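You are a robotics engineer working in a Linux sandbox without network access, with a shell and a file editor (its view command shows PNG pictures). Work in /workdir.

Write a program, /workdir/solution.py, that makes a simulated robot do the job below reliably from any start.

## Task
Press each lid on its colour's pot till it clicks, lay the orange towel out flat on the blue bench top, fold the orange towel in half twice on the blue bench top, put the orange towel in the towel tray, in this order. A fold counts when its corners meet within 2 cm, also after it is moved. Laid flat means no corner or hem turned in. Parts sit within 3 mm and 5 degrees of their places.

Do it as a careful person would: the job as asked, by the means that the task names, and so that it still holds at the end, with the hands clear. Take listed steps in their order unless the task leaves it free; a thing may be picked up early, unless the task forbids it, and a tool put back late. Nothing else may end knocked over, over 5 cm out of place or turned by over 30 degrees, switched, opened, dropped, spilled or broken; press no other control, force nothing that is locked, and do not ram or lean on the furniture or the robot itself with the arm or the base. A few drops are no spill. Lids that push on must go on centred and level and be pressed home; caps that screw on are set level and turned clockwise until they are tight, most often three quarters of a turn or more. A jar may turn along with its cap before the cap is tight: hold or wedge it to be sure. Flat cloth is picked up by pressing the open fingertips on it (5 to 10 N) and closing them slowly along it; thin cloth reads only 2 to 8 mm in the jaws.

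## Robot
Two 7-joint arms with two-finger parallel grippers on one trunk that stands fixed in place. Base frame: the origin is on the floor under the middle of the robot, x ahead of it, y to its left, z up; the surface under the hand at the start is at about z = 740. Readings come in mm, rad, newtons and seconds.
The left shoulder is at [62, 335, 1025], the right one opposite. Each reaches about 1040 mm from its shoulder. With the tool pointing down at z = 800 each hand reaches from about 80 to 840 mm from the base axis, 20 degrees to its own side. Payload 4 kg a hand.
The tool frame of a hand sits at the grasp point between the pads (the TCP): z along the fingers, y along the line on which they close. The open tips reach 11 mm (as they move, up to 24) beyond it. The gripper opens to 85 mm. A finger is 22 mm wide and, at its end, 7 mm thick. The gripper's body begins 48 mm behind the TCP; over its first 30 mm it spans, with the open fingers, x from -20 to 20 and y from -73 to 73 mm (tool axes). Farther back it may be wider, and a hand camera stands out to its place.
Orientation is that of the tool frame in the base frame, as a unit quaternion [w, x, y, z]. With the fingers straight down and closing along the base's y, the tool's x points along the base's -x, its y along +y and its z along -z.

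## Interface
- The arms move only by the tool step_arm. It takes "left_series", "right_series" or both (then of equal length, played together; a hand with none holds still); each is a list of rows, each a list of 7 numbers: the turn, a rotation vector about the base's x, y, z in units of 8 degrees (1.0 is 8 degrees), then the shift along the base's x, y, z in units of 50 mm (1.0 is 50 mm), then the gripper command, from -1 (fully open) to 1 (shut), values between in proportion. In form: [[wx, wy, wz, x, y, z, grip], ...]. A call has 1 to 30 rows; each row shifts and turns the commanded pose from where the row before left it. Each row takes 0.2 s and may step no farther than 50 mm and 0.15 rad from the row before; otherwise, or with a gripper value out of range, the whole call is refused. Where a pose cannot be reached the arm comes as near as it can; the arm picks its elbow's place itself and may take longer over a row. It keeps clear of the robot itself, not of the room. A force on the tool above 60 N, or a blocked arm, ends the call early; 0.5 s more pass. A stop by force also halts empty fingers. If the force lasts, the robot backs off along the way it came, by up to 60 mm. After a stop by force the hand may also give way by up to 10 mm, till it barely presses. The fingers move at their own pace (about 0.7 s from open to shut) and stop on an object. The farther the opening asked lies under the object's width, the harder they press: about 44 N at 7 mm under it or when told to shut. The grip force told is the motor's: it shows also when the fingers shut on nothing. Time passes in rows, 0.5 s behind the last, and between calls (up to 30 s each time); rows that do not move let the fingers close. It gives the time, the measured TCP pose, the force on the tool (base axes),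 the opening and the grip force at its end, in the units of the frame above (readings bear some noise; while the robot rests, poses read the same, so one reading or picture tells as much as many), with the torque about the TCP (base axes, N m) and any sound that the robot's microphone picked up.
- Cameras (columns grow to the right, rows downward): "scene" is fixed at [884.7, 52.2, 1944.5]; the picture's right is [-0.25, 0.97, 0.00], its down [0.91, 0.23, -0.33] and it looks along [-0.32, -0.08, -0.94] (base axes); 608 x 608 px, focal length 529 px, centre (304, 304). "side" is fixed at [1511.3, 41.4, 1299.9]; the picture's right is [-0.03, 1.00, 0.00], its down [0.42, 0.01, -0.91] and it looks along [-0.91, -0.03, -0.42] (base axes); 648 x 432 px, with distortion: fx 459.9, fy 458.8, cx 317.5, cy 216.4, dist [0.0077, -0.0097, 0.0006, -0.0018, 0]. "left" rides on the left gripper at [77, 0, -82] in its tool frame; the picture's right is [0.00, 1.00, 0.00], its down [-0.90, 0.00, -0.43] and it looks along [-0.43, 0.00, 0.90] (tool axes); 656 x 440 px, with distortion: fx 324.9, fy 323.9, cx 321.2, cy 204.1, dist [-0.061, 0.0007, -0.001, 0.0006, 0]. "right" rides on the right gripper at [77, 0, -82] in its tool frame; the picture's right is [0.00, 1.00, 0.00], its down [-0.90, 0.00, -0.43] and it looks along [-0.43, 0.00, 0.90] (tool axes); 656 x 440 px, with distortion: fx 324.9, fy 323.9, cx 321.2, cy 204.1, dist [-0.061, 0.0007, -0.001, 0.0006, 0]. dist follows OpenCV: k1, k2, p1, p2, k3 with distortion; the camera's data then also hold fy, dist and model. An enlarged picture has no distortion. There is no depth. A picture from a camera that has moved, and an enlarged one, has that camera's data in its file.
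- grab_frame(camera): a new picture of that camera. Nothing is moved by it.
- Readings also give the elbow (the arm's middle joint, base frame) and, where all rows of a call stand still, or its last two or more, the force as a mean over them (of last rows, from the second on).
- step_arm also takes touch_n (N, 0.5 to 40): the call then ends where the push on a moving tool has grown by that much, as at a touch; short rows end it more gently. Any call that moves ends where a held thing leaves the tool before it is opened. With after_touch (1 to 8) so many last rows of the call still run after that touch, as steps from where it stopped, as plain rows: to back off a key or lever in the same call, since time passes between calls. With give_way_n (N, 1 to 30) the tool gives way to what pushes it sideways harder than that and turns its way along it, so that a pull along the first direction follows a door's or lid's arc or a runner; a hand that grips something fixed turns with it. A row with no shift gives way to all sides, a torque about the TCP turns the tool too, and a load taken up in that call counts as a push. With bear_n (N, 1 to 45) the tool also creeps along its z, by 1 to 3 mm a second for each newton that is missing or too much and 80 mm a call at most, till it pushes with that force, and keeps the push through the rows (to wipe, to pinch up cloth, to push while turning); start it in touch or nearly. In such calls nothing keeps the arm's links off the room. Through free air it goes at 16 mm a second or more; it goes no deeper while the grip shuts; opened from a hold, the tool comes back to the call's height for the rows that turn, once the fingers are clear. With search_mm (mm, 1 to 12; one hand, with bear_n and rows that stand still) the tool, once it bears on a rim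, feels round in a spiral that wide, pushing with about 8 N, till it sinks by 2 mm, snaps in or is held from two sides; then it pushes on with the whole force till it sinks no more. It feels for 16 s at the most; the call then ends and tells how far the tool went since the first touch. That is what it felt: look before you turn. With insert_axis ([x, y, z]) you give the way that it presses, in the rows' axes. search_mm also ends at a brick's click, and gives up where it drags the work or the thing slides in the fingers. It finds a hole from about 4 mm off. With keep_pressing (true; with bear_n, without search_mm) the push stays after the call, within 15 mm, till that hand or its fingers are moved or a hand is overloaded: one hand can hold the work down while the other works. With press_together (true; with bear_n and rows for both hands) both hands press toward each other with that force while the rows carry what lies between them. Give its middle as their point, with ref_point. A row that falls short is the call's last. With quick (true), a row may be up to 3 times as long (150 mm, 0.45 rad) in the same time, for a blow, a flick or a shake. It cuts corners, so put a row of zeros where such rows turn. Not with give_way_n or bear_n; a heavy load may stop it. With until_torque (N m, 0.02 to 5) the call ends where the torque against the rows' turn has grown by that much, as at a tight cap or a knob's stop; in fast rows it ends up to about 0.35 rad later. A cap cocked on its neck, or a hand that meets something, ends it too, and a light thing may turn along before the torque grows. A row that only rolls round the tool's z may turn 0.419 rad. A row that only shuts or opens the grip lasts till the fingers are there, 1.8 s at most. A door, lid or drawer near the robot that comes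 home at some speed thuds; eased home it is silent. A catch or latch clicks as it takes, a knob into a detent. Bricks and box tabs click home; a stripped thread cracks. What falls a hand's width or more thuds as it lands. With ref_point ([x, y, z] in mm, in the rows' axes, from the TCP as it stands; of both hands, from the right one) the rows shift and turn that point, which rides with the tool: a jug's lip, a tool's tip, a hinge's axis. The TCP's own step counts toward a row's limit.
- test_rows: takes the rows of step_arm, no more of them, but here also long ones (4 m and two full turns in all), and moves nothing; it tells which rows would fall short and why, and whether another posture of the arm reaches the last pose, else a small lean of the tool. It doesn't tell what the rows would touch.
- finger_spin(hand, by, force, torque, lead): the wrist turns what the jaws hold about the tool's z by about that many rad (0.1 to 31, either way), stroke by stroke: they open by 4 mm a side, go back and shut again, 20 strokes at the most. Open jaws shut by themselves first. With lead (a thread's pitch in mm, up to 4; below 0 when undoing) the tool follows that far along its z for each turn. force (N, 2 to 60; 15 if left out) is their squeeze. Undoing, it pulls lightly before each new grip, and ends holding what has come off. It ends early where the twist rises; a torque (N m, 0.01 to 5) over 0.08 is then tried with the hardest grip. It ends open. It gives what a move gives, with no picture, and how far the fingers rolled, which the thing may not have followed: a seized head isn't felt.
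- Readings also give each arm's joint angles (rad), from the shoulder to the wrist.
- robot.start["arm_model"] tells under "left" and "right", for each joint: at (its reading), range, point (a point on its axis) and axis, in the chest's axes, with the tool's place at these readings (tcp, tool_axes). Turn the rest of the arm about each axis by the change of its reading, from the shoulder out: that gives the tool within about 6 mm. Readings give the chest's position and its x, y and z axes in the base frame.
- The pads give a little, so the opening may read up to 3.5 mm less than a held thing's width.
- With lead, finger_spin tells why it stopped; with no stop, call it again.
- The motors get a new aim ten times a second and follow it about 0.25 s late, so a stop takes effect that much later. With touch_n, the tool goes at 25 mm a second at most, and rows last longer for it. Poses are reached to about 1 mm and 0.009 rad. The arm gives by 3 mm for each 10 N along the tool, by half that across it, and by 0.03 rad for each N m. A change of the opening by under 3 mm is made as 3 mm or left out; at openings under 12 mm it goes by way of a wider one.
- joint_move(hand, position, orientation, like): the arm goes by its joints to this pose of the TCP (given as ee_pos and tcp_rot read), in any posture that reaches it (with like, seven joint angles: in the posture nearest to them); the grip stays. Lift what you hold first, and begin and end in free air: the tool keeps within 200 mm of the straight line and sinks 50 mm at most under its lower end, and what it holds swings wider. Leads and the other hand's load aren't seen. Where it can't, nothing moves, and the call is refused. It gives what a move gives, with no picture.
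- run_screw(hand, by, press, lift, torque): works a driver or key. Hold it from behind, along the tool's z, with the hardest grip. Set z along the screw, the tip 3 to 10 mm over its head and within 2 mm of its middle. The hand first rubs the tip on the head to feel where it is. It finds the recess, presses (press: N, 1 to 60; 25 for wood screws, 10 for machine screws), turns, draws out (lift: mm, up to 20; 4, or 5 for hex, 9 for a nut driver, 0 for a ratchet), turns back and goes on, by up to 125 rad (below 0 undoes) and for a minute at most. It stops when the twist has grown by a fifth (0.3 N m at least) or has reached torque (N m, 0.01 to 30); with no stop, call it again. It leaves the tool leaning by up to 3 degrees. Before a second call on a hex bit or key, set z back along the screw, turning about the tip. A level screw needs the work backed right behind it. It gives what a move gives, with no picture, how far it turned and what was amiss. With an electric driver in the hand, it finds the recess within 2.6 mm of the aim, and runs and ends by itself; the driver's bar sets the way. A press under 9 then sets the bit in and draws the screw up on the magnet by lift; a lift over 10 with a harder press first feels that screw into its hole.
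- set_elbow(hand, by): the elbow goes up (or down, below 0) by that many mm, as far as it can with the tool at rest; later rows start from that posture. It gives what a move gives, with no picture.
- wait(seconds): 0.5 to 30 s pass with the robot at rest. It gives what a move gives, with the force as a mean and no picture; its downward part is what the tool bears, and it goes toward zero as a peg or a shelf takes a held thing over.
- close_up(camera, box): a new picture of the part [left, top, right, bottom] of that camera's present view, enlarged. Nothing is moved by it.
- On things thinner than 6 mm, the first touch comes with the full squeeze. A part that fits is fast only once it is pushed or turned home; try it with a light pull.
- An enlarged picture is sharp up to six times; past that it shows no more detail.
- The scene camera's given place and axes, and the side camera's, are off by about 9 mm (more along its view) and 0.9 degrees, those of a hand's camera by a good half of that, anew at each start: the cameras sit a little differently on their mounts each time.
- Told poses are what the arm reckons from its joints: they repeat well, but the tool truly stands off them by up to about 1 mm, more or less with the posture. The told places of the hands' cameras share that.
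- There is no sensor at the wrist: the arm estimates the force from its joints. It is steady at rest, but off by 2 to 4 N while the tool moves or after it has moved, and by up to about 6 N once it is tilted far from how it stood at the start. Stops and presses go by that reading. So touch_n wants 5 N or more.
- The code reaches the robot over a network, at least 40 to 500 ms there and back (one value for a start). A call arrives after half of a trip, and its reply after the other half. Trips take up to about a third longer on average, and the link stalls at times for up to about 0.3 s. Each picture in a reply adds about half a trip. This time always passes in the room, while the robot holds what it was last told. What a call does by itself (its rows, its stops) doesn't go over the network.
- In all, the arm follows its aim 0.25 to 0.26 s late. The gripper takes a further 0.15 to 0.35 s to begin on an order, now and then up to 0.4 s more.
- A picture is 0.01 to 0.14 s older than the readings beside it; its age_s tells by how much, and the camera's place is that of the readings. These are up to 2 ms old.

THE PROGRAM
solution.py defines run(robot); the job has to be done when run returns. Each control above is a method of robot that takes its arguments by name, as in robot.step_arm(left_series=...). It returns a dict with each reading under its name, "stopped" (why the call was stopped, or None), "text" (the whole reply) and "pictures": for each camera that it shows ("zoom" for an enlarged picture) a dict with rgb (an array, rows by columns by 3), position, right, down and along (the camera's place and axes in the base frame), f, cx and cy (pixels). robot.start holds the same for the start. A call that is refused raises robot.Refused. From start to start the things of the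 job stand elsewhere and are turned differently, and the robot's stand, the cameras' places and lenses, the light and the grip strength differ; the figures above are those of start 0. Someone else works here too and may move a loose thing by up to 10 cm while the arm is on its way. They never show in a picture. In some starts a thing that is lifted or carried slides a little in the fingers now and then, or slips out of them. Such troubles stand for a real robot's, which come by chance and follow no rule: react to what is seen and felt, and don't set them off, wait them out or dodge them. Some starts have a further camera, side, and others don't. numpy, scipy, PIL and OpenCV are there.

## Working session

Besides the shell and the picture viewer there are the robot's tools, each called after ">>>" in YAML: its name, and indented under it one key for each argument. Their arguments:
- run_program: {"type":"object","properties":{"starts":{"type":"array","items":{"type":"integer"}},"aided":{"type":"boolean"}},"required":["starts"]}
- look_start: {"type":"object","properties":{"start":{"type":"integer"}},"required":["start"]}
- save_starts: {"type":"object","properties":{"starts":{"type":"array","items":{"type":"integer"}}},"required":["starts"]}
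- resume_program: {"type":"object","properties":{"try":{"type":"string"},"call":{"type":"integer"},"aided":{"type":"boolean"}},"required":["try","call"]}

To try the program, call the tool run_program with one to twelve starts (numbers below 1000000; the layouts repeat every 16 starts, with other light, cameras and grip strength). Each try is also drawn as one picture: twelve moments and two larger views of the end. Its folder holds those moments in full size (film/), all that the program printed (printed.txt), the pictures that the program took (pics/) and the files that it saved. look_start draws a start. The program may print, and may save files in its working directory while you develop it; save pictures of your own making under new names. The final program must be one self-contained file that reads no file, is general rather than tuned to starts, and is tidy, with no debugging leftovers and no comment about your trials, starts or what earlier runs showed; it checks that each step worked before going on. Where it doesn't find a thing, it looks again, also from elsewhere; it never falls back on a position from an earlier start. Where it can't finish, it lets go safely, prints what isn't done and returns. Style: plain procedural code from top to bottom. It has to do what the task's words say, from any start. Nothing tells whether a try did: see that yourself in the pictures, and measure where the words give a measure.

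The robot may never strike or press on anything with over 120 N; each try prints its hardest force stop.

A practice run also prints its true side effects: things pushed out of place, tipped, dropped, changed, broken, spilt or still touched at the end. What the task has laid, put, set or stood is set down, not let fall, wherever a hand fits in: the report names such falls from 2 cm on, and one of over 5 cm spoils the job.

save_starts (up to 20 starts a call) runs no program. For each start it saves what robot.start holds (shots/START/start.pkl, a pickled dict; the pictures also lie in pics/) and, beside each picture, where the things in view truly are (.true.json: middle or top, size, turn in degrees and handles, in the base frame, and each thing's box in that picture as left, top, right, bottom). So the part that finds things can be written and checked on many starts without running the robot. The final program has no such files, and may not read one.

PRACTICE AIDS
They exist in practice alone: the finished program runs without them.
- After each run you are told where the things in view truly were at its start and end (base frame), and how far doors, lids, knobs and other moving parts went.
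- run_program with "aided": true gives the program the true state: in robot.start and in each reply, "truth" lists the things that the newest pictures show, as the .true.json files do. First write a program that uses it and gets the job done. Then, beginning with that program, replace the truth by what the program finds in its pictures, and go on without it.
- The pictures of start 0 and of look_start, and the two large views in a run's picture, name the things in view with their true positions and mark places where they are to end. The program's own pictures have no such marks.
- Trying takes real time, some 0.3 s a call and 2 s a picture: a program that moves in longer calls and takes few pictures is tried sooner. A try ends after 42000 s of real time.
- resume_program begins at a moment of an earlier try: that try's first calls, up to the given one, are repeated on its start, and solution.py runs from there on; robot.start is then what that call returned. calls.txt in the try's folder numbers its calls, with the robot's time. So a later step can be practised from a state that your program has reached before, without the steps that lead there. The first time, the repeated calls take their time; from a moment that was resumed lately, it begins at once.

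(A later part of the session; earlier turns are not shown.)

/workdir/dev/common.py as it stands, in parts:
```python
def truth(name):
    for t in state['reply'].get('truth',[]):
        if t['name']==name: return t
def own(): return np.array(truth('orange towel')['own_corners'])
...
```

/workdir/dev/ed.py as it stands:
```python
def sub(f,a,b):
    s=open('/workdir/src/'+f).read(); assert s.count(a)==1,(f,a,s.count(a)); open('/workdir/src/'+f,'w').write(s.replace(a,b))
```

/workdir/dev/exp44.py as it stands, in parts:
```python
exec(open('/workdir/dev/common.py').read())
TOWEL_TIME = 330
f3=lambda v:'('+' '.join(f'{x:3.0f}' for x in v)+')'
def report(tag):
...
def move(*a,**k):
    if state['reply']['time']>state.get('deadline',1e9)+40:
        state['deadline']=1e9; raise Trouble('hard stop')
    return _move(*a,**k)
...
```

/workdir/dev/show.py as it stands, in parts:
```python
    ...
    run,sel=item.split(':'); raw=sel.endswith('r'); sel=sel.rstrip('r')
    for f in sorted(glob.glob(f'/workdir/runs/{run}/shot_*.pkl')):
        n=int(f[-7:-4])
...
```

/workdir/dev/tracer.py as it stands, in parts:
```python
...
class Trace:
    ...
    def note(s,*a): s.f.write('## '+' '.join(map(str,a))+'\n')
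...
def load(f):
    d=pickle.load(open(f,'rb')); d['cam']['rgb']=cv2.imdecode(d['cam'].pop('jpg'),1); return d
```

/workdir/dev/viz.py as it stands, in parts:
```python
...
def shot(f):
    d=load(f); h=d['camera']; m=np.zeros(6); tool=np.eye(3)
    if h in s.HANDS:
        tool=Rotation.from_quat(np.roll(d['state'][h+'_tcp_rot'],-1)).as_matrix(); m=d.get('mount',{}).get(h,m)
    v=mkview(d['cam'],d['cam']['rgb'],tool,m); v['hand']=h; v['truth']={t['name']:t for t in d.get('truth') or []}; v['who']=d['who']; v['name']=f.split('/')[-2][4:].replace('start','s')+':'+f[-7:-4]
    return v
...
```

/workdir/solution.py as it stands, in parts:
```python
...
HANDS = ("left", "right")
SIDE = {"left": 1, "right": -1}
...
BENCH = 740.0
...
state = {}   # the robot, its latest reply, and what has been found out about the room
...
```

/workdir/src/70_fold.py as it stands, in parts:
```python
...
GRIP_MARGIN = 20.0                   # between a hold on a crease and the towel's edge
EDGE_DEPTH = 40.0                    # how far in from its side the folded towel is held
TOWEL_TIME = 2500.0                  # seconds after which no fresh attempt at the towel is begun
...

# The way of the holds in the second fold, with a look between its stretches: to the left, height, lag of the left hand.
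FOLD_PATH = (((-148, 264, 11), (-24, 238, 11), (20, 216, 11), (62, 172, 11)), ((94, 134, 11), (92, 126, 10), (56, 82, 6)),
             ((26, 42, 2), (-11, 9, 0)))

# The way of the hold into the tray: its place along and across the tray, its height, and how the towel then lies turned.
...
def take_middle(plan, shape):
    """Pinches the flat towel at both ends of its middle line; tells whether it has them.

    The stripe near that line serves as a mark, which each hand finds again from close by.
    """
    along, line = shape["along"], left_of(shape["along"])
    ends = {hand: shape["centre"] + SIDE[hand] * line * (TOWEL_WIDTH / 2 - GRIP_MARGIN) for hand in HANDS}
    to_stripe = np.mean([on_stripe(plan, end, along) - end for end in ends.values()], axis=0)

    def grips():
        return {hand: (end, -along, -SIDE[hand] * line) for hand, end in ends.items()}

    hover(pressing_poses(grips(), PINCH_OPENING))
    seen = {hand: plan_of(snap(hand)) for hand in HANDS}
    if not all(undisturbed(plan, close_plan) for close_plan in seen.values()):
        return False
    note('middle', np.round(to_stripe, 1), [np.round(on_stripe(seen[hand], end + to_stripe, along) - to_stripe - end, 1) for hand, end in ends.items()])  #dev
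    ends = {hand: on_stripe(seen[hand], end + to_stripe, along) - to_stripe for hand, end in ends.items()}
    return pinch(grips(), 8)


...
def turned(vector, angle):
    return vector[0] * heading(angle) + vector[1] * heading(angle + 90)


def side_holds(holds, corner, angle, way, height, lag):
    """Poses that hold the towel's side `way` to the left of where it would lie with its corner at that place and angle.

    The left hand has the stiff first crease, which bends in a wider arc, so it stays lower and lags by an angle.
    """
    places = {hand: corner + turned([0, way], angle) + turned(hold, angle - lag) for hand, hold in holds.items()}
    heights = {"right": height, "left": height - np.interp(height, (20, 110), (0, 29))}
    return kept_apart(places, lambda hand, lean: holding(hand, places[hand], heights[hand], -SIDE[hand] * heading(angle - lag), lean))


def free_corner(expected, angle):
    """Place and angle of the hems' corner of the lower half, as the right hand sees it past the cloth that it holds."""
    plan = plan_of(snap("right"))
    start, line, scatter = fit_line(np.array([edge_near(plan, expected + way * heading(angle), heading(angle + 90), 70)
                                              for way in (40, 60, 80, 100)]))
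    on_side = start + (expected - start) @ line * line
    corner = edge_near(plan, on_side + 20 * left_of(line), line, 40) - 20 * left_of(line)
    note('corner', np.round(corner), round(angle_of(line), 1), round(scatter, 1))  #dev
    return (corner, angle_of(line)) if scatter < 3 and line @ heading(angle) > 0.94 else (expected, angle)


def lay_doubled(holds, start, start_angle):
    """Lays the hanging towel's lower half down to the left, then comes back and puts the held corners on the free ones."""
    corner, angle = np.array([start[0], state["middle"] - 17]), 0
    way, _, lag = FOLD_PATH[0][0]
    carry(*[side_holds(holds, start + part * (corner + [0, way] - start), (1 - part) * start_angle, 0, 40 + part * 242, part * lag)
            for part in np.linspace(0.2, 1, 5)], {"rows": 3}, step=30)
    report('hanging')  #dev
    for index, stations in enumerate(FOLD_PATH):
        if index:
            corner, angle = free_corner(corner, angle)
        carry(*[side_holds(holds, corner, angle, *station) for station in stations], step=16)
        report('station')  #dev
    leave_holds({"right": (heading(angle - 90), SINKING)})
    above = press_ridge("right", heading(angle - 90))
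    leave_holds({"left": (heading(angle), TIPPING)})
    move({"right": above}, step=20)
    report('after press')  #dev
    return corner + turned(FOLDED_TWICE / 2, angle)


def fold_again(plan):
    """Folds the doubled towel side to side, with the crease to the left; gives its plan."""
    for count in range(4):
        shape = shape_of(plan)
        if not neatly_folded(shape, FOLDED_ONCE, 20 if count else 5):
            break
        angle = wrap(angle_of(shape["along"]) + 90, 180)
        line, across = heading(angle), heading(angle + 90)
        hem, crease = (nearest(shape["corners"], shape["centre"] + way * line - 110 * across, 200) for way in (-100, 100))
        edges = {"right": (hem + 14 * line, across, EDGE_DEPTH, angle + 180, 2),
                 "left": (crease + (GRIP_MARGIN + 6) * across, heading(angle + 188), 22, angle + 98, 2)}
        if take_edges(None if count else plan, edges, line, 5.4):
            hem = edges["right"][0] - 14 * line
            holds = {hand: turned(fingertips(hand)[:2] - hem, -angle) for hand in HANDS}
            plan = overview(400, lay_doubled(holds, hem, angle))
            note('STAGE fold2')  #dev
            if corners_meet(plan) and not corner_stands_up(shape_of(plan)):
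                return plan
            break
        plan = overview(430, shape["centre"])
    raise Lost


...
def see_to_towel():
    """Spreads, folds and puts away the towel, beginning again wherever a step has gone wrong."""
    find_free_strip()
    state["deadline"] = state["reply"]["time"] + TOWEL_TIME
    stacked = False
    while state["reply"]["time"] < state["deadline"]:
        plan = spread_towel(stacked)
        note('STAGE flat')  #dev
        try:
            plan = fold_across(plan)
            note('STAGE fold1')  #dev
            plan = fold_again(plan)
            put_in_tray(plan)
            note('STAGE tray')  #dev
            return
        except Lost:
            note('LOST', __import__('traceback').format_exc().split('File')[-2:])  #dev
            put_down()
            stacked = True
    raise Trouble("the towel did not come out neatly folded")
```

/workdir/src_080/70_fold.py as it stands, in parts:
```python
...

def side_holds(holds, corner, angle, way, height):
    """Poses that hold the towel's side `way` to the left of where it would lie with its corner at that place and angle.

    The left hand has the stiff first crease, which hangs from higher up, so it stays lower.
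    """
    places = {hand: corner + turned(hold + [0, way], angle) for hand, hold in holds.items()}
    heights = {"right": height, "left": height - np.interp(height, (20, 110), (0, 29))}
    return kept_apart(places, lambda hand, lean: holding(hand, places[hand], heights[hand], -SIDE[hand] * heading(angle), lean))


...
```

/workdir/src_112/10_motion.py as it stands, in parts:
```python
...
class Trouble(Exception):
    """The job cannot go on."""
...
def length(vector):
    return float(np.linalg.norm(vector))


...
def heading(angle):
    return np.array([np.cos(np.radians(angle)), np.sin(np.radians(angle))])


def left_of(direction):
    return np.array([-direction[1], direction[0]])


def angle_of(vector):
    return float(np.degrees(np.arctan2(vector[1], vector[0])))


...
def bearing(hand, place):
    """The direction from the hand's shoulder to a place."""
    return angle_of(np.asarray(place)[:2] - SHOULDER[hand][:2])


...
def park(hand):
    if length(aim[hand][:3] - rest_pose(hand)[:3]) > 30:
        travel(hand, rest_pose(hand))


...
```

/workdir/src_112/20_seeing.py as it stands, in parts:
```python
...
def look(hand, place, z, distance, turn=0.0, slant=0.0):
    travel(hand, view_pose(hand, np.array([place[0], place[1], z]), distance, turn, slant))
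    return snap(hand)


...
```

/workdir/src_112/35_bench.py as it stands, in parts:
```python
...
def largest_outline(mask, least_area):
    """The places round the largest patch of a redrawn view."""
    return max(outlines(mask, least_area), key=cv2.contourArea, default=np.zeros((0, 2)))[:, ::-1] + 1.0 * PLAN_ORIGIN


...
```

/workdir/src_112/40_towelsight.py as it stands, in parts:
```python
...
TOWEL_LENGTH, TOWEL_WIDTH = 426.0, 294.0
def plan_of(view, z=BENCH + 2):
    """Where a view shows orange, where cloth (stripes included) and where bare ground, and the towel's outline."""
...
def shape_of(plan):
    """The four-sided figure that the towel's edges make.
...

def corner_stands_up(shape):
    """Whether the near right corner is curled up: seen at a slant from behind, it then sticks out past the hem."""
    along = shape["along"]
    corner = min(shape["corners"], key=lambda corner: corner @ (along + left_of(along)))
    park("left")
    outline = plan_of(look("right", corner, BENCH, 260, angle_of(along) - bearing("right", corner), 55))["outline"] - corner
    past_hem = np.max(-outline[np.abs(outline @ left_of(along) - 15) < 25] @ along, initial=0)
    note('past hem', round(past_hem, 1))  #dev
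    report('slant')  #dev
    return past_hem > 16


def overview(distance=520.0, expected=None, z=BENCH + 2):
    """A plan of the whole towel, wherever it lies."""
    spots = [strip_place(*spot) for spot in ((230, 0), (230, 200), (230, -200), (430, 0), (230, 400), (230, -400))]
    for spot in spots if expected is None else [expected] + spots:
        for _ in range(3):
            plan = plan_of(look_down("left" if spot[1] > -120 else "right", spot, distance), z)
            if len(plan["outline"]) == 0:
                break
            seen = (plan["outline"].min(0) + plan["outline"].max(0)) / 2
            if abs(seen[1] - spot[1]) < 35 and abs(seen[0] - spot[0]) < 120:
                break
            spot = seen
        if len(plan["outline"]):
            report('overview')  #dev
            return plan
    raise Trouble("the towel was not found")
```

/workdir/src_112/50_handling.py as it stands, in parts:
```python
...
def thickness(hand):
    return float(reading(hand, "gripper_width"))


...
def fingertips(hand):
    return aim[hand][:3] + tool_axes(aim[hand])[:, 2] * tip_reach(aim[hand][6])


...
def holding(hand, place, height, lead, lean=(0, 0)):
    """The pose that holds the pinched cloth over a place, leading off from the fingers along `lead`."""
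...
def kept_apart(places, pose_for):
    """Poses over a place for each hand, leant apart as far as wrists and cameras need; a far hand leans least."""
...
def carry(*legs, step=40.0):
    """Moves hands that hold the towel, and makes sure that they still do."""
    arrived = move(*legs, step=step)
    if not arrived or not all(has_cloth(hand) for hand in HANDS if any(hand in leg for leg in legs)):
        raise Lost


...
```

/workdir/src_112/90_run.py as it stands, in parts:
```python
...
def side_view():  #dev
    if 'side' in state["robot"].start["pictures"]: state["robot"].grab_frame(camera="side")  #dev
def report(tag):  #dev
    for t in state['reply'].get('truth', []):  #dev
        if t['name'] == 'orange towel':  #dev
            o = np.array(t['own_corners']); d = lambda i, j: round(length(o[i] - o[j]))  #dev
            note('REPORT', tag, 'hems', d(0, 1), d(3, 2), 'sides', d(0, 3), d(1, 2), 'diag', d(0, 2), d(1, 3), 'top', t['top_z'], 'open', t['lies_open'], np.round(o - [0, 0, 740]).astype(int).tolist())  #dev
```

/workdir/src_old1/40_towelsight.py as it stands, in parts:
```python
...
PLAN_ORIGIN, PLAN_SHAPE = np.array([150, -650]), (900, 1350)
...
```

View /workdir/v/a.png

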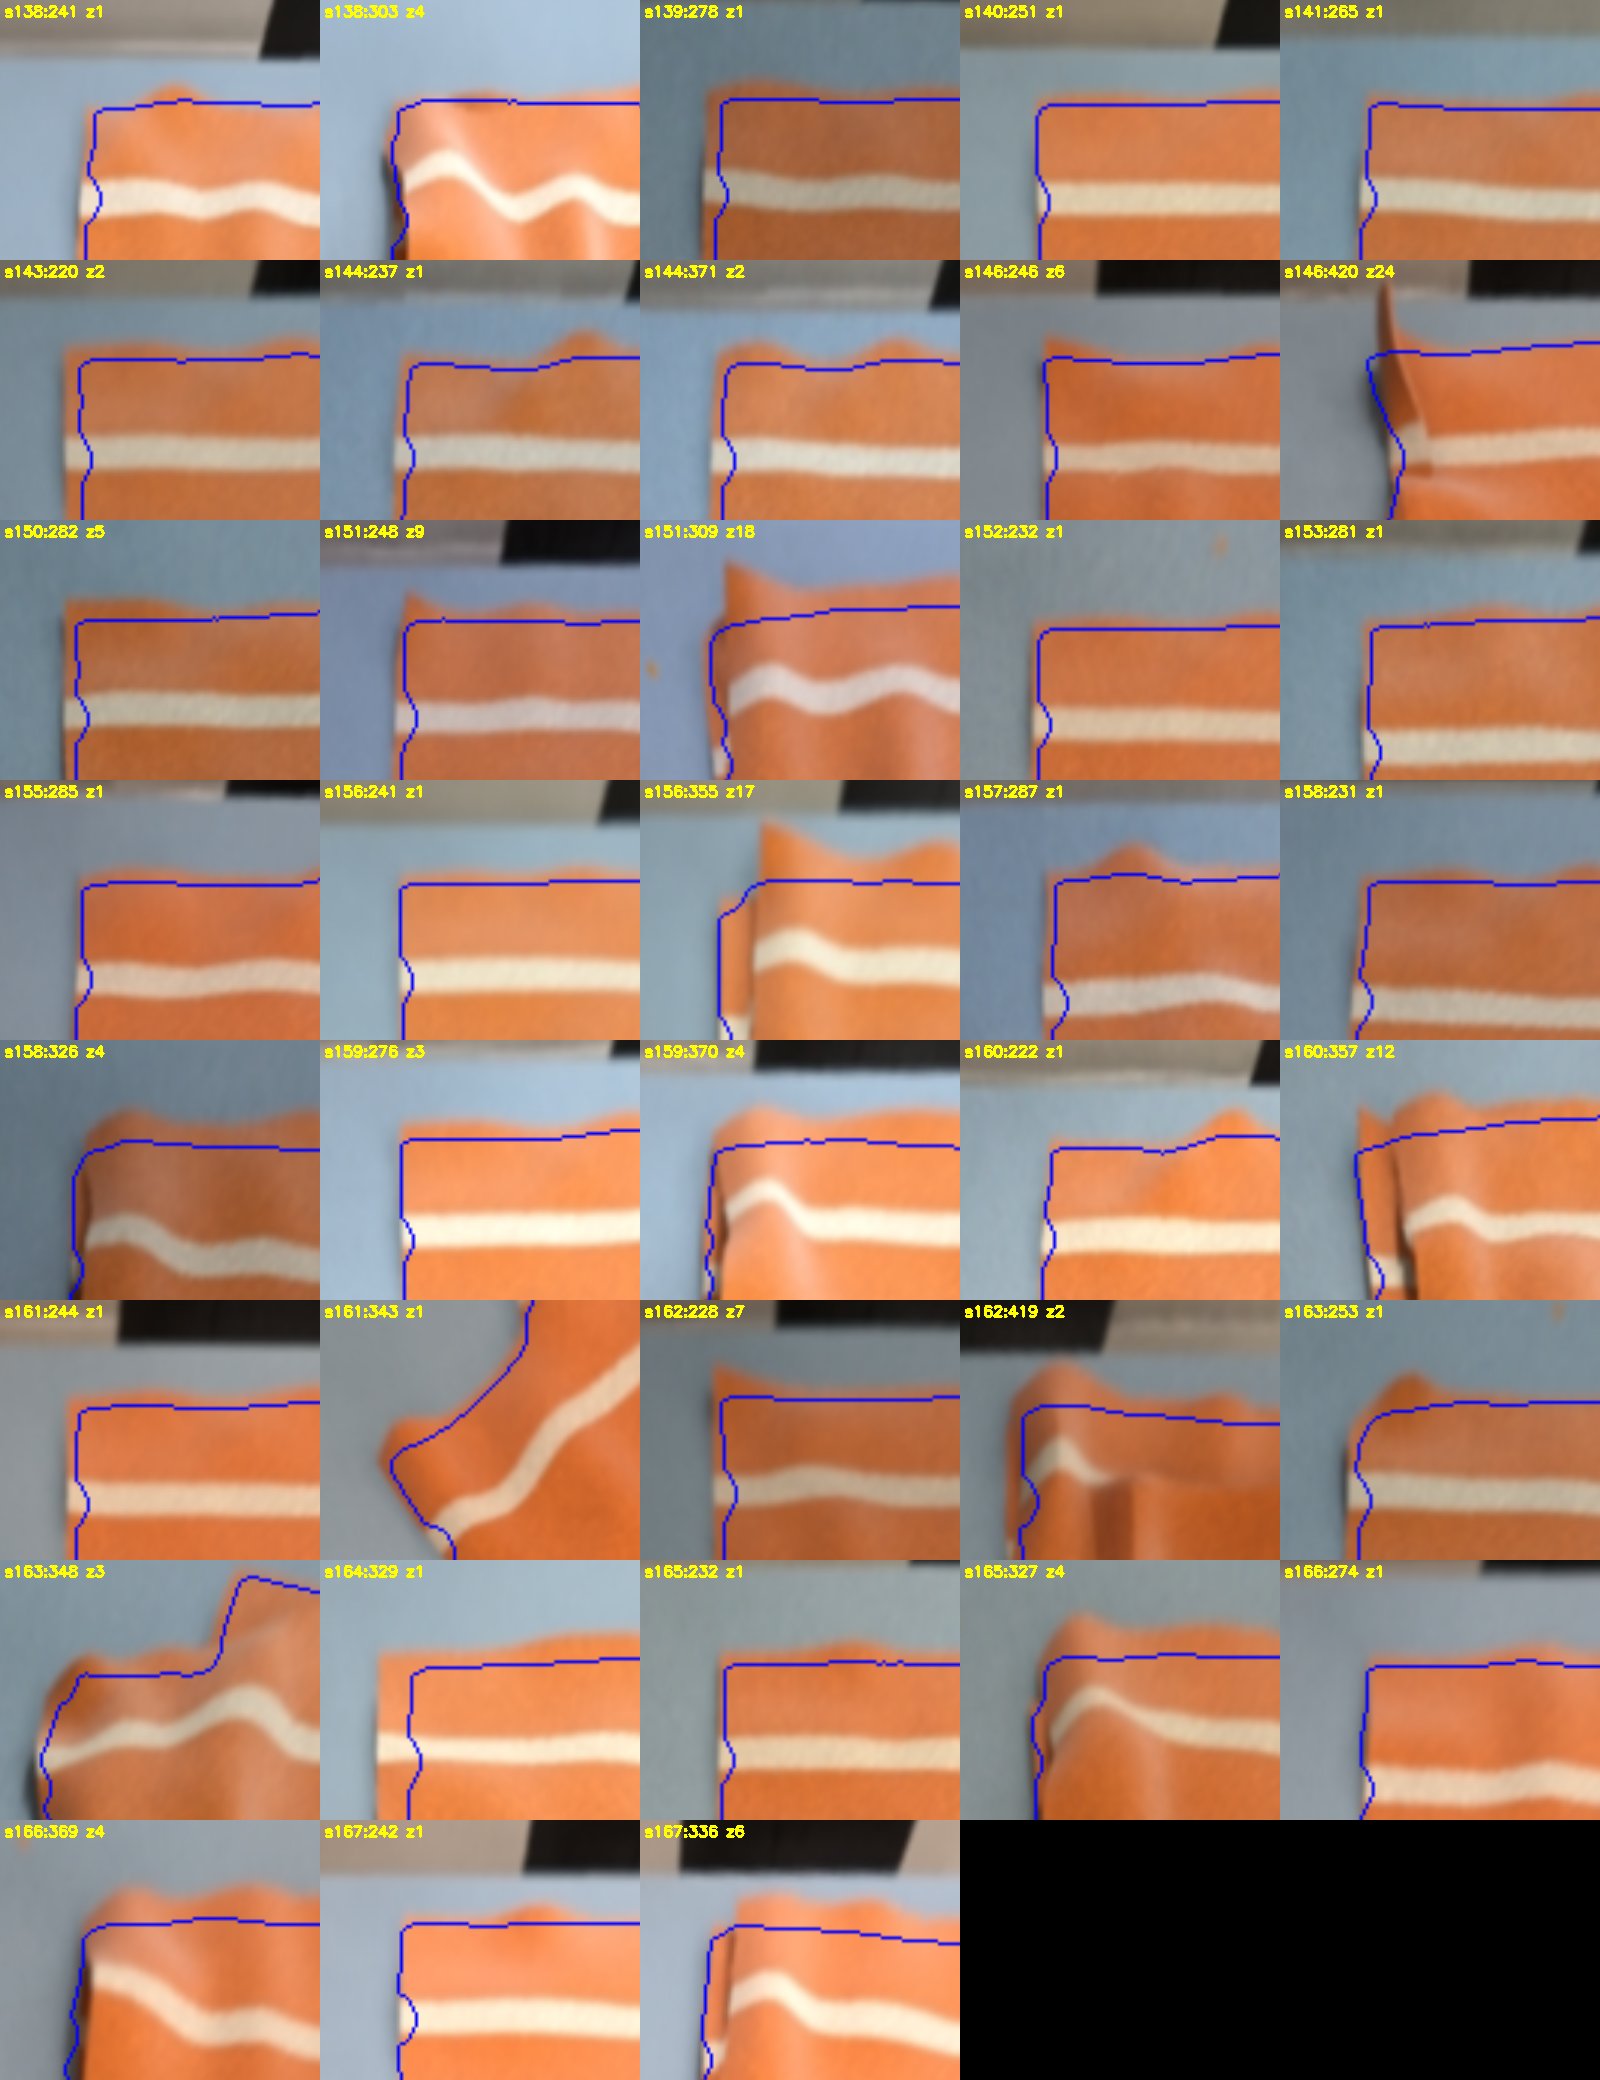

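```bash
cd /workdir && for v in base level tilt; do grep -h "VAR $v" runs/113_*/trace.txt | cut -c4-150; done; cat dev/ed.py; cat dev/viz.py | head -60
```

```text
VAR base hang (  4  -5  -8) out ( 12 -23   0) at ( -1 -41) back ( 12 -24   1) moved ( -2  -8   1) ang 0 top 29.0 T (-10  -1  16) 5.1 2.4
VAR base hang (  7  -4   1) out (  9  -8   4) at (  7 -38) back (  9  -8   3) moved ( -1  -6  -1) ang -2 top 29.0 T (-14  -1   2) 4.3 2.4
VAR base hang ( -1  -3   3) out (  3  -6   0) at ( -7 -39) back (  2  -6   2) moved ( -1  -2   2) ang -4 top 31.0 T (-14  -0   3) 4.0 1.9
VAR base hang ( 14 -37  -3) out ( 11 -11  15) at ( 27 -35) back ( 11 -10  15) moved (  0  -6   0) ang 9 top 28.0 T (-13  -5   2) 5.0 2.9
VAR base hang (  2  -1  -1) out (  5 -12   1) at ( 15 -44) back (  5 -11   1) moved (  1  -8  -1) ang 4 top 31.0 T (-12  -2   2) 4.4 2.9
VAR base hang ( -1   3 -48) out (-13 -89   0) at (-15 -43) back (-16 -95   0) moved ( -2  -9   0) ang -2 top 41.0 T (-20  -0   2) 4.0 2.5
VAR base hang ( 19  18 -35) out ( 53 -53   1) at ( 47 -74) back ( 49 -58   5) moved ( -2   2   3) ang 12 top 31.0 T ( -6  -2  11) 3.1 2.5
VAR base hang (  2   2  -2) out (  9 -11   4) at (-11 -35) back (  9 -12   3) moved ( -3 -10  -1) ang -4 top 32.0 T (-13  -1  -0) 4.8 2.5
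VAR base hang (  8  -2  -3) out (  9  -8   0) at (  1 -45) back ( 10  -8   0) moved ( -1  -9   0) ang -1 top 29.0 T ( -8  -2   5) 4.4 2.3
VAR base hang (  2  -1   0) out (  5 -11   1) at ( -5 -40) back (  5 -12   2) moved ( -5  -7   0) ang -1 top 29.0 T (-16  -1   2) 3.5 2.0
VAR level hang (  3  -3  -1) out (  4  -6   5) at ( 38 -25) back (  4  -6   6) moved (  0  -8   1) ang 12 top 26.0 T ( -2  -0  13) 4.5 2.1
VAR level hang ( 10  -4  -5) out ( 10  -8   3) at ( 50 -24) back ( 10  -8   4) moved ( -1  -8   1) ang 12 top 31.0 T (-13  -4   2) 4.1 2.4
VAR level hang (  2  -2  -2) out (  8  -8   1) at ( 40 -21) back (  9  -8   1) moved (  2  -9   0) ang 14 top 29.0 T (-14  -4   2) 3.5 1.9
VAR level hang (  4 -16   4) out (  9 -25  12) at ( 61 -19) back ( 13 -18  15) moved (  7  -5   3) ang 20 top 24.0 T (-11  -6   1) 4.7 2.9
VAR level hang (  2  -2  -3) out (  6  -9   2) at ( 53 -18) back (  6  -8   2) moved (  5  -5   0) ang 15 top 30.0 T (-12  -4   3) 4.4 2.9
VAR level hang ( 20  -7 -51) out ( 23 -85   0) at ( 34 -23) back ( 20 -92   0) moved ( -1  -9   0) ang 13 top 33.0 T (-19  -6   2) 4.0 2.5
VAR level hang ( 41   8 -31) out ( 49 -26   3) at ( 88 -21) back ( 30 -48   0) moved ( 10  38  -3) ang 0 top 43.0 T ( -5  -1  11) 3.1 2.5
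VAR level hang (  8   1  -8) out ( 16 -13   5) at ( 40 -18) back ( 17 -13   4) moved (  2  -8  -1) ang 14 top 31.0 T (-12  -4   0) 4.5 2.5
VAR level hang (  7   0  -2) out (  8  -4   0) at ( 41 -25) back (  8  -4   0) moved (  2  -5   0) ang 11 top 29.0 T ( -8  -3   6) 3.9 2.3
VAR level hang (  2  -2  -1) out (  2  -5   1) at ( 30 -12) back (  3  -5   3) moved ( -2   1   1) ang 9 top 30.0 T (-14  -2   2) 3.5 2.0
VAR tilt hang ( -7 -12  -4) out (  8 -21   0) at (-14 -43) back (  1 -22   6) moved (  0  24   6) ang -19 top 30.0 T ( -9   3  14) 4.8 2.4
VAR tilt hang (  1  -5  -2) out (  6  -8   4) at ( -4 -39) back (  3  -9   2) moved (  6  30  -2) ang -12 top 33.0 T (-14   2   1) 4.1 2.4
VAR tilt hang (  1  -1   3) out (  1  -3   1) at (-15 -28) back (  0  -4   3) moved (  2  17   2) ang -16 top 30.0 T (-13   3   3) 4.0 1.9
VAR tilt hang (  2 -16   3) out (  5  -6  15) at (  1 -40) back (  4  -4  15) moved ( -2  -3   0) ang -3 top 24.0 T (-13  -1   2) 4.3 2.9
VAR tilt hang ( -1  -7  -2) out (  3 -12   4) at (  3 -40) back (  2 -11   5) moved ( -1   0   0) ang 1 top 30.0 T (-13  -2   2) 4.0 2.9
VAR tilt hang (-47 -45 -39) out (-49 -122   0) at (-33 -16) back (-46 -121   0) moved ( -1  -5   0) ang 0 top 46.0 T (-20  -2   2) 3.6 2.5
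VAR tilt hang ( 23  22 -34) out ( 50 -51   2) at ( 32 -63) back ( 35 -62   4) moved ( -6  15   2) ang -2 top 34.0 T ( -6  -0  11) 3.1 2.5
VAR tilt hang (  7   6  -6) out (  6 -13   4) at (-22 -26) back (  6 -13   4) moved ( -4  -5   0) ang -14 top 33.0 T (-13   2   0) 4.5 2.5
VAR tilt hang (  4 -11   0) out (  5  -6   0) at (-12 -41) back (  5  -6   0) moved ( -3   3   0) ang -9 top 28.0 T ( -8  -1   5) 4.4 2.3
VAR tilt hang (-11 -17   1) out (  5  -8   2) at (-18 -32) back (  2  -9   4) moved ( -8   8   2) ang -18 top 29.0 T (-13   4   2) 3.2 2.5
def sub(f,a,b):
    s=open('/workdir/src/'+f).read(); assert s.count(a)==1,(f,a,s.count(a)); open('/workdir/src/'+f,'w').write(s.replace(a,b))
import sys,glob,json,os; sys.path.insert(0,'/workdir'); sys.path.insert(0,'/workdir/dev')
import numpy as np, cv2, importlib, pickle
import solution as s
from tracer import load
s.state.setdefault("near",200)
from scipy.spatial.transform import Rotation
def mkview(p,rgb,tool=np.eye(3),m=np.zeros(6)):
    sm=cv2.GaussianBlur(rgb,(0,0),.8).astype(np.float32)/255
    return dict(rgb=sm,hsv=cv2.cvtColor(sm,cv2.COLOR_RGB2HSV),tool=tool,place=np.array(p['position'])+tool@m[:3],axes=Rotation.from_rotvec(tool@m[3:]).as_matrix()@np.column_stack([p['right'],p['down'],p['along']]),
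      lens=np.array([[p['f'],0,p['cx']],[0,p.get('fy',p['f']),p['cy']],[0,0,1]],float),distortion=np.array(p.get('dist',np.zeros(5)),float))
def shot(f):
    d=load(f); h=d['camera']; m=np.zeros(6); tool=np.eye(3)
    if h in s.HANDS:
        tool=Rotation.from_quat(np.roll(d['state'][h+'_tcp_rot'],-1)).as_matrix(); m=d.get('mount',{}).get(h,m)
    v=mkview(d['cam'],d['cam']['rgb'],tool,m); v['hand']=h; v['truth']={t['name']:t for t in d.get('truth') or []}; v['who']=d['who']; v['name']=f.split('/')[-2][4:].replace('start','s')+':'+f[-7:-4]
    return v
def draw(v,size=600,plan=None,centre=None,span=None):
    plan=plan or s.plan_of(v); im=np.ascontiguousarray((plan['rgb'][...,::-1]*255).astype(np.uint8))
    P=lambda p:(int(round(p[1]-s.PLAN_ORIGIN[1])),int(round(p[0]-s.PLAN_ORIGIN[0])))
    for p in plan['outline']: im[P(p)[::-1]]=(255,0,0)
    for c in s.corners_of(plan):
        col=(0,255,0) if c['flaw']<1 else (0,0,255)
        cv2.line(im,P(c['tip']),P(c['tip']+45*c['hem']),col,2); cv2.line(im,P(c['tip']),P(c['tip']+45*c['side']),col,1)
        cv2.putText(im,f"{c['flaw']:.1f}/{np.argmax(c['flaws'])}",P(c['tip']-c['inward']*22+[0,-22]),0,.5,(0,0,0),2)
    t=v.get('truth',{}).get('orange towel')
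    if t:
        for i,c in enumerate(t['own_corners']): cv2.circle(im,P(c),4,(255,0,255),-1 if c[2]<752 else 1)
    if centre is None:
        a=v['axes'][:,2]; centre=(v['place']+a*(742-v['place'][2])/a[2])[:2]
    span=span or min(700,(v['place'][2]-740)*1.6)
    k=size/span; c=P(centre); im=cv2.warpAffine(im,np.array([[k,0,size/2-k*c[0]],[0,k,size/2-k*c[1]]]),(size,size))
    cv2.putText(im,v.get('name',''),(4,16),0,.5,(0,255,255),2)
    return im
def grid(ims,cols,out='/workdir/v/a.png'):
    ims=list(ims)
    while len(ims)%cols: ims.append(ims[0]*0)
    cv2.imwrite(out,np.vstack([np.hstack(ims[i:i+cols]) for i in range(0,len(ims),cols)]))
```

```bash
cd /workdir && for r in runs/10[0-9]_* runs/11[23]_* runs/09[5-9]_*; do [ -f $r/trace.txt ] || continue; awk -v r=$r '/^[0-9]+ /{t=$2; n=$1} /^## STAGE/{s=$3} /^## LOST/{if(s=="fold1"||s=="fold2"){on=1; printf "\n%s lost@%s after %s:", r, t, s; s=""; c=0}} on&&/^## (keeper|pinched|ACTION|STAGE flat|peaks)/{c++; if(c<14){ if($2=="pinched") printf " p(%s)", $(NF-6); else if($2=="keeper") printf " K[%s %s]", $4,$5; else if($2=="ACTION") printf " | A%s@%s", $3,t; else if($2=="STAGE"){printf " FLAT@%s",t; on=0}}}' $r/trace.txt; done | cut -c1-260
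```

```text
runs/108_start144 lost@grab after fold2: | A0@grab p(2.5) K[False 2.5] | A0@grab p(2.5) K[True 2.5] p(2.5) p(2.5) | Adraw@grab
runs/108_start145 lost@grab after fold2: | A0@grab p(3.1) | A0@grab p(4.0)
runs/108_start146 lost@grab after fold2: | A0@grab p(2.3) K[True 2.3] p(2.9)
runs/108_start149 lost@grab after fold2: | A0@grab p(2.4) K[True 2.4] p(1.6) | A0@grab p(2.4) p(2.4) | Adraw@grab FLAT@grab
runs/108_start150 lost@grab after fold2:
runs/108_start151 lost@grab after fold2: | A0@grab p(6.9) | A0@grab p(2.0) K[True 2.0] p(2.6)
runs/108_start152 lost@grab after fold2: | A0@grab p(2.5) K[False 2.5]
runs/108_start153 lost@grab after fold2: | A0@grab p(2.4) K[True 2.4] p(1.9) p(2.4) | A0@grab p(1.9) p(3.6)
runs/108_start154 lost@grab after fold2: | A0@grab p(2.4) K[False 2.4] | A0@grab p(2.4) K[True 2.4] p(2.9) p(2.4) | Adraw@grab
runs/108_start155 lost@grab after fold2: | A0@grab p(2.4) K[False 2.4] | A0@grab p(3.6) K[False 3.6]
runs/112_start139 lost@grab after fold2: | A0@grab p(3.2)
runs/112_start140 lost@grab after fold2: | A0@grab p(3.2) | A0@grab p(3.2) K[False 3.2]
runs/112_start141 lost@grab after fold2: | A0@grab p(3.9)
runs/112_start143 lost@grab after fold2: | A0@grab p(2.3) K[False 2.3] p(4.3) p(2.3) | Adraw@grab
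runs/112_start144 lost@grab after fold2: | A0@grab p(2.5) K[True 2.5] p(1.9) p(2.5) | Adraw@grab FLAT@grab
runs/112_start146 lost@grab after fold2: | A0@grab p(2.9) | A0@grab p(10.4) K[False 10.4] p(2.9) p(2.3) | Adraw@grab | Asmooth@grab FLAT@grab
runs/112_start150 lost@grab after fold1: | A0@grab p(2.9) | A0@grab p(4.8) K[False 4.0] p(2.3)
runs/112_start151 lost@grab after fold2: | A0@grab p(3.3) | A0@grab p(2.6) | A0@grab p(2.6)
runs/112_start152 lost@grab after fold2: | A0@grab p(4.0) | A0@grab p(10.1) | A0@grab p(3.2) | A0@grab p(5.8)
runs/112_start153 lost@grab after fold2: | A0@grab p(2.4) K[False 2.4] | A0@grab p(2.4) K[True 2.4]
runs/112_start155 lost@grab after fold2: | A0@grab p(2.4) K[True 2.4]
runs/113_start156 lost@grab after fold2: | A0@grab p(2.4) K[True 2.4] p(2.4)
runs/097_start131 lost@grab after fold1: | A0@grab p(0.0) p(2.3) K[True 2.3] p(2.0) p(2.3) | Adraw@grab | Asmooth@grab FLAT@grab
runs/097_start131 lost@grab after fold1: | A0@grab p(0.0) p(2.3) K[False 2.0]
runs/097_start134 lost@grab after fold2: | A0@grab p(1.6) K[True 1.6] p(2.9)
runs/097_start135 lost@grab after fold2: | A0@grab p(0.7) p(2.5) K[False 2.5] | A0@grab p(2.5) K[True 2.5] p(6.1) p(2.9) | A0@grab p(2.5) K[True 2.5]
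runs/097_start136 lost@grab after fold2: | A0@grab p(0.0) p(2.4) K[True 2.4] p(0.8) p(1.6) p(2.4) | A0@grab p(2.4) K[True 2.4] p(2.4)
runs/097_start136 lost@grab after fold2:
runs/097_start138 lost@grab after fold2: | A0@grab p(2.1) K[False 2.1] | A0@grab p(2.3) K[True 2.3] p(2.9) p(2.3) | Adraw@grab FLAT@grab
runs/097_start138 lost@grab after fold1: | A0@grab p(0.0) p(2.3) K[True 2.3] p(2.3)
runs/097_start140 lost@grab after fold2: | A0@grab p(2.0) K[False 2.0] p(3.2) | A0@grab p(2.3) p(2.3) | Adraw@grab FLAT@grab
runs/097_start140 lost@grab after fold2: | A0@grab p(0.0) p(2.3) K[True 2.3] p(2.0)
runs/097_start141 lost@grab after fold1: | A0@grab p(2.1) K[True 1.6] p(2.1) | A0@grab p(3.2) K[True 2.8] p(2.3) | A0@grab p(2.3) p(2.3)
runs/097_start141 lost@grab after fold2: | A0@grab p(0.0) p(2.3) K[False 2.3] p(3.2)
runs/097_start142 lost@grab after fold1: | A0@grab p(1.8) K[False 1.8] | A0@grab p(2.4) K[True 2.4] p(2.1) p(2.4) | Adraw@grab FLAT@grab
runs/097_start142 lost@grab after fold2: | A0@grab p(2.1) K[False 2.1] | A0@grab p(2.4) K[True 2.4] p(2.8) p(2.4) | Adraw@grab | Asmooth@grab
runs/097_start143 lost@grab after fold2: | A0@grab p(2.0) K[False 1.6] | A0@grab p(2.3) K[True 2.3] p(2.0) | A0@grab p(2.3) p(2.3) | Adraw@grab FLAT@grab
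runs/097_start143 lost@grab after fold1:
```

```bash
cd /workdir && cat > dev/curl3.py <<'EOF'
import sys; sys.path.insert(0,'/workdir/dev')
from viz import *
R=[]
for run in sorted(sum((glob.glob('/workdir/runs/'+g) for g in sys.argv[1:]),[])):
    prev=None
    for f in sorted(glob.glob(run+'/shot_*.pkl')):
        d=pickle.load(open(f,'rb'))
        if 'overview' in ' '.join(d['who']) or 'look_down' in d['who']: prev=f
        if 'corner_stands_up' in d['who']:
            a=shot(prev); b=shot(f); pa=s.plan_of(a); pb=s.plan_of(b); sh=s.shape_of(pa); al=sh['along']; lf=s.left_of(al)
            c=min(sh['corners'],key=lambda c:c@(al+lf)); o=np.array(b['truth']['orange towel']['own_corners']); near=o[np.linalg.norm(o[:,:2]-c,axis=1)<45]
            q=(s.largest_outline(pb['orange'],300)-c)@np.column_stack([al,lf])
            q=(np.argwhere(pb['orange'])+s.PLAN_ORIGIN-c)@np.column_stack([al,lf]); q=q[(q[:,0]<25)&(q[:,0]>-50)]
            past=lambda lo,hi:np.max(-q[(q[:,1]>=lo)&(q[:,1]<hi),0],initial=-25)
            edge=q[q[:,0]>5,1].min() if (q[:,0]>5).any() else 0
            R.append((len(near)>1,near[:,2].max()-740,b['name'],past(-10,40),past(-15,edge+8)-min(past(edge+y,edge+y+5) for y in range(15,35,5)),edge))
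for r in sorted(R): print(r[0],'z %2.0f'%r[1],r[2],'past %3.0f spike %3.0f edge %3.0f'%r[3:])
EOF
python3 dev/curl3.py '108*' '112*' '113*'; grep -h "^## strip" runs/11[23]*/trace.txt
```

```text
False z  1 s138:241 past   3 spike  -4 edge   2
False z  1 s139:278 past   6 spike   1 edge  -4
False z  1 s140:251 past   0 spike  -1 edge  -0
False z  1 s141:265 past  -1 spike   1 edge   3
False z  1 s144:237 past  -0 spike   4 edge  -0
False z  1 s152:232 past  -0 spike  -1 edge  -2
False z  1 s153:281 past   1 spike  -1 edge   1
False z  1 s155:285 past   3 spike  -1 edge   1
False z  1 s156:241 past   1 spike   0 edge   1
False z  1 s157:287 past   9 spike  -4 edge   2
False z  1 s158:231 past   2 spike  -2 edge   0
False z  1 s160:222 past  -2 spike   2 edge   2
False z  1 s161:244 past   3 spike  -1 edge  -3
False z  1 s161:343 past  -2 spike   2 edge -14
False z  1 s163:253 past   7 spike  -6 edge  -4
False z  1 s164:329 past   2 spike  -0 edge  -7
False z  1 s165:232 past   5 spike   0 edge   0
False z  1 s166:274 past   0 spike  -0 edge   3
False z  1 s167:242 past   2 spike   0 edge   1
False z  2 s143:220 past   4 spike   0 edge  -5
False z  2 s144:371 past   4 spike   5 edge  -1
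False z  3 s159:276 past   4 spike   1 edge   0
False z  5 s150:282 past   6 spike   1 edge  -4
False z  6 s146:246 past   6 spike   8 edge   1
False z  7 s162:228 past  10 spike   9 edge  -2
False z  9 s151:248 past   6 spike   5 edge  -0
False z 24 s146:420 past  10 spike  11 edge   6
True z  2 s162:419 past  11 spike   2 edge  -8
True z  3 s163:348 past   5 spike  -1 edge -10
True z  4 s138:303 past   2 spike  22 edge  -2
True z  4 s158:326 past   8 spike  -2 edge  -2
True z  4 s159:370 past   8 spike  -1 edge  -2
True z  4 s165:327 past  13 spike  -1 edge  -2
True z  4 s166:369 past   8 spike  -1 edge   2
True z  6 s167:336 past   9 spike  -2 edge  -1
True z 12 s160:357 past  12 spike  -3 edge  -1
True z 17 s156:355 past  17 spike -17 edge   1
True z 18 s151:309 past  16 spike   9 edge  -5
## strip 371.0 [-319.  131.]
## strip 271.0 [-321.  210.]
## strip 370.0 [-322.  124.]
## strip 373.0 [-420.   20.]
## strip 318.0 [-320.  179.]
## strip 320.0 [-371.  165.]
## strip 322.0 [-220.  287.]
## strip 271.0 [-270.  208.]
## strip 320.0 [-271.  210.]
## strip 221.0 [-370.   83.]
## strip 321.0 [-369.  198.]
## strip 272.0 [-319.  215.]
## strip 372.0 [-321.  123.]
## strip 370.0 [-419.   26.]
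## strip 272.0 [-370.  127.]
## strip 323.0 [-320.  182.]
## strip 321.0 [-370.  163.]
## strip 322.0 [-219.  274.]
## strip 321.0 [-220.  288.]
## strip 220.0 [-220.  232.]
## strip 269.0 [-270.  266.]
## strip 270.0 [-320.  169.]
## strip 272.0 [-270.  204.]
## strip 322.0 [-270.  204.]
```

```bash
cd /workdir && cp -r src src_113 && cat > /tmp/e.py <<'EOF'
import sys; sys.path.insert(0,'/workdir/dev')
from ed import sub
s=open('/workdir/src/40_towelsight.py').read()
a=s.index('def corner_stands_up'); b=s.index('def overview')
new='''def hem_heights(shape):
    """How far the near hem stands up, every 5 mm from its right corner on: seen at a slant, it sticks out by as much."""
    along = shape["along"]
    corner = min(shape["corners"], key=lambda corner: corner @ (along + left_of(along)))
    park("left")
    plan = plan_of(look("right", corner, BENCH, 260, angle_of(along) - bearing("right", corner), 55))
    cells = (np.argwhere(plan["orange"]) + PLAN_ORIGIN - corner) @ np.column_stack([-along, left_of(along)])
    past, aside = cells[np.all(np.abs(cells - [12, 15]) < [37, 45], axis=1)].T
    aside = aside - np.min(aside[past < -5], initial=15)
    heights = np.array([np.max(past[np.abs(aside - way) <= 2.5], initial=-25) for way in range(-5, 40, 5)])
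    note('hem heights', np.round(heights))  #dev
    report('slant')  #dev
    return heights


def corner_is_curled(shape):
    heights = hem_heights(shape)
    return heights[:3].max() > heights[4:8].min() + 6.5


'''
open('/workdir/src/40_towelsight.py','w').write(s[:a]+new+s[b:])
sub('60_spread.py','corner_stands_up(shape)','corner_is_curled(shape)')
sub('70_fold.py','not corner_stands_up(shape_of(plan))','hem_heights(shape_of(plan)).max() < 15.5')
sub('70_fold.py','''    ends = {hand: shape["centre"] + SIDE[hand] * line * (TOWEL_WIDTH / 2 - GRIP_MARGIN) for hand in HANDS}
''','''    ends = {hand: shape["centre"] - CREASE_SHIFT * along + SIDE[hand] * line * (TOWEL_WIDTH / 2 - GRIP_MARGIN)
            for hand in HANDS}
''')
sub('70_fold.py','''EDGE_DEPTH = 40.0 ''','''CREASE_SHIFT = 1.7                   # the lower layer loses twice this to the first crease
EDGE_DEPTH = 40.0 ''')
sub('70_fold.py','''# The way of the holds in the second fold, with a look between its stretches: to the left, height, lag of the left hand.
FOLD_PATH = (((-148, 264, 11), (-24, 238, 11), (20, 216, 11), (62, 172, 11)), ((94, 134, 11), (92, 126, 10), (56, 82, 6)),
             ((26, 42, 2), (-11, 9, 0)))
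''','''# The way of the holds in the second fold, to the left and in height, with a look between its stretches.
FOLD_PATH = (((-148, 264), (-24, 238), (20, 216), (62, 172)), ((94, 134), (92, 126), (56, 82)), ((26, 42), (-11, 9)))
SWERVE = (np.array([42.0, -20.0]), 12.0)   # how the stiff first crease shifts and turns the half that is laid down
''')
s=open('/workdir/src/70_fold.py').read()
a=s.index('def side_holds'); b=s.index('def free_corner')
s=s[:a]+'''def side_holds(holds, corner, angle, way, height):
    """Poses that hold the towel's side `way` to the left of where it would lie with its corner at that place and angle."""
    places = {hand: corner + turned(hold + [0, way], angle) for hand, hold in holds.items()}
    return kept_apart(places, lambda hand, lean: holding(hand, places[hand], height, -SIDE[hand] * heading(angle), lean))


'''+s[b:]
open('/workdir/src/70_fold.py','w').write(s)
sub('70_fold.py','''    way, _, lag = FOLD_PATH[0][0]
    carry(*[side_holds(holds, start + part * (corner + [0, way] - start), (1 - part) * start_angle, 0, 40 + part * 242, part * lag)
''','''    way = FOLD_PATH[0][0][0]
    carry(*[side_holds(holds, start + part * (corner + [0, way] - start), (1 - part) * start_angle, 0, 40 + part * 242)
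''')
sub('70_fold.py','''        if index:
            corner, angle = free_corner(corner, angle)
''','''        if index == 1:
            corner, angle = corner + SWERVE[0], SWERVE[1]
        if index:
            corner, angle = free_corner(corner, angle)
''')
EOF
python3 /tmp/e.py && cat > dev/exp45.py <<'EOF'
exec(open('/workdir/dev/common.py').read())
TOWEL_TIME = 900
f3=lambda v:'('+' '.join(f'{x:3.0f}' for x in v)+')'
def report(tag):
    for t in state['reply'].get('truth', []):
        if t['name'] == 'orange towel':
            o = np.array(t['own_corners']); d = lambda i, j: round(length(o[i] - o[j]))
            note('REPORT', tag, 'hems', d(0, 1), d(3, 2), 'sides', d(0, 3), d(1, 2), 'diag', d(0, 2), d(1, 3), 'top', t['top_z'], 'open', t['lies_open'], np.round(o - [0, 0, 740]).astype(int).tolist())
    if tag in ('eased','hanging'): side_view()
_move=move
def move(*a,**k):
    if state['reply']['time']>state.get('deadline',1e9)+60:
        state['deadline']=1e9; raise Trouble('hard stop')
    return _move(*a,**k)
_fa=fold_across
def fold_across(plan):
    o=own(); near=np.argsort(o[:,0])[:2]; far=np.argsort(o[:,0])[2:]
    T,t=near[np.argsort(o[near,1])]; B,b=far[np.argsort(o[far,1])]; state['ids']=(T,B,t,b)
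    return _fa(plan)
def holds2(holds,corner,angle,way,height,lag=0,drop=0,tilt=0):
    places = {hand: corner + turned([0, way], angle) + turned(hold, angle - lag) for hand, hold in holds.items()}
    heights = {"right": height, "left": height - np.interp(height, (20, 110), (0, drop))}
    return kept_apart(places, lambda hand, lean: holding(hand, places[hand], heights[hand], -SIDE[hand] * heading(angle - lag), lean+np.array([0,-tilt])))
BACK=[(94,134),(92,126),(56,82),(26,42),(-11,9)]
V0=[(-148,264),(-24,238),(20,216),(62,172)]
VAR={'level':(12,V0,BACK),
 'lt':(0,[(w,h,0,0,25) for w,h in V0],[(94,134,0,0,8)]+BACK[1:]),
 'lead':(18,[(w,h,-10,0,0) for w,h in V0],BACK),
 'up':(16,[(w,h,0,-15,0) for w,h in V0],BACK)}
_ld=lay_doubled
def lay_doubled(holds,start,start_angle):
    state['lays']=state.get('lays',0)+1
    if state['lays']==1 or state['reply']['time']>state['deadline']-30: return _ld(holds,start,start_angle)
    state['deadline']=state['reply']['time']+200
    T,B,t,b=state['ids']; names=list(VAR)[1:]; import os; n=int(os.getcwd().split('start')[-1]); k=n%len(names)
    here,ang=start,start_angle
    for name in names[k:]+names[:k]:
        ex,out,back=VAR[name]; corner=np.array([start[0],state['middle']-17]); way=out[0][0]
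        carry(*[holds2(holds,here+p*(corner+[0,way]-here),(1-p)*ang,0,40+p*242,*(p*np.array(out[0][2:]))) for p in np.linspace(.2,1,5)],{'rows':3},step=30)
        o=own(); line='hang '+f3(o[b]-o[t])
        carry(*[holds2(holds,corner,0,*s) for s in out],step=16)
        o=own(); line+=' out '+f3(o[b]-o[t])+' at '+f3(o[b][:2]-corner)
        here,ang=free_corner(o[b][:2],ex); b0=o[b]
        carry(*[holds2(holds,here,ang,*s) for s in back],step=16)
        o=own(); note('VAR',name,line,'back',f3(turned((o[b]-o[t])[:2],-ang)),'moved',f3(o[b]-b0),'ang',round(ang),'top',truth('orange towel')['top_z']-740,'T',f3(o[T]-fingertips('right')),thickness('right'),thickness('left'))
    r=_ld(holds,np.array([start[0],here[1]]),ang); state['deadline']=state['reply']['time']+30
    o=own(); note('VAR level back',f3(turned((o[b]-o[t])[:2],-12)))
    return r
_pit=put_in_tray
def put_in_tray(plan):
    _pit(plan)
    if not state.get('again') and state.get('lays',0)<2:
        state['again']=1; note('STAGE tray'); raise Lost
_st=spread_towel
def spread_towel(stacked):
    if state.get('lays',0)>=2: raise Trouble('end')
    return _st(stacked)
EOF
python3 build.py dev/exp45.py && python3 - <<'EOF'
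import sys; sys.path.insert(0,'/workdir/dev')
from viz import *
# check the new hem measure on stored pictures
for run,n,m in (('113_start162',228,None),('112_start146',246,None),('113_start158',231,None),('113_start156',355,None),('112_start144',371,None),('112_start151',248,None)):
    fs=sorted(glob.glob(f'/workdir/runs/{run}/shot_*.pkl')); f=f'/workdir/runs/{run}/shot_{n:03d}.pkl'; prev=fs[fs.index(f)-1]
    s.park=lambda h:None; s.look=lambda *a,f=f:shot(f); s.state['reply']={}
    sh=s.shape_of(s.plan_of(shot(prev))); print(run,n,np.round(s.hem_heights(sh)),s.corner_is_curled(sh))
EOF
grep -n "corner_stands_up" -r src
```

```text
1787 lines
113_start162 228 [-25.   9.  10.   8.   6.   4.   3.   1.   1.] True
112_start146 246 [-25.   5.   6.   5.   4.   2.  -0.  -3.  -3.] True
113_start158 231 [-25.  -2.  -0.  -0.   1.   2.   2.   2.   2.] False
113_start156 355 [-25.  -9.  -8.  -5.  17.  17.  15.  11.   8.] False
112_start144 371 [-25.  -0.   3.   4.   4.   3.   1.  -1.  -3.] False
112_start151 248 [-25.  -0.   6.   5.   3.   1.   1.   1.   2.] False
```

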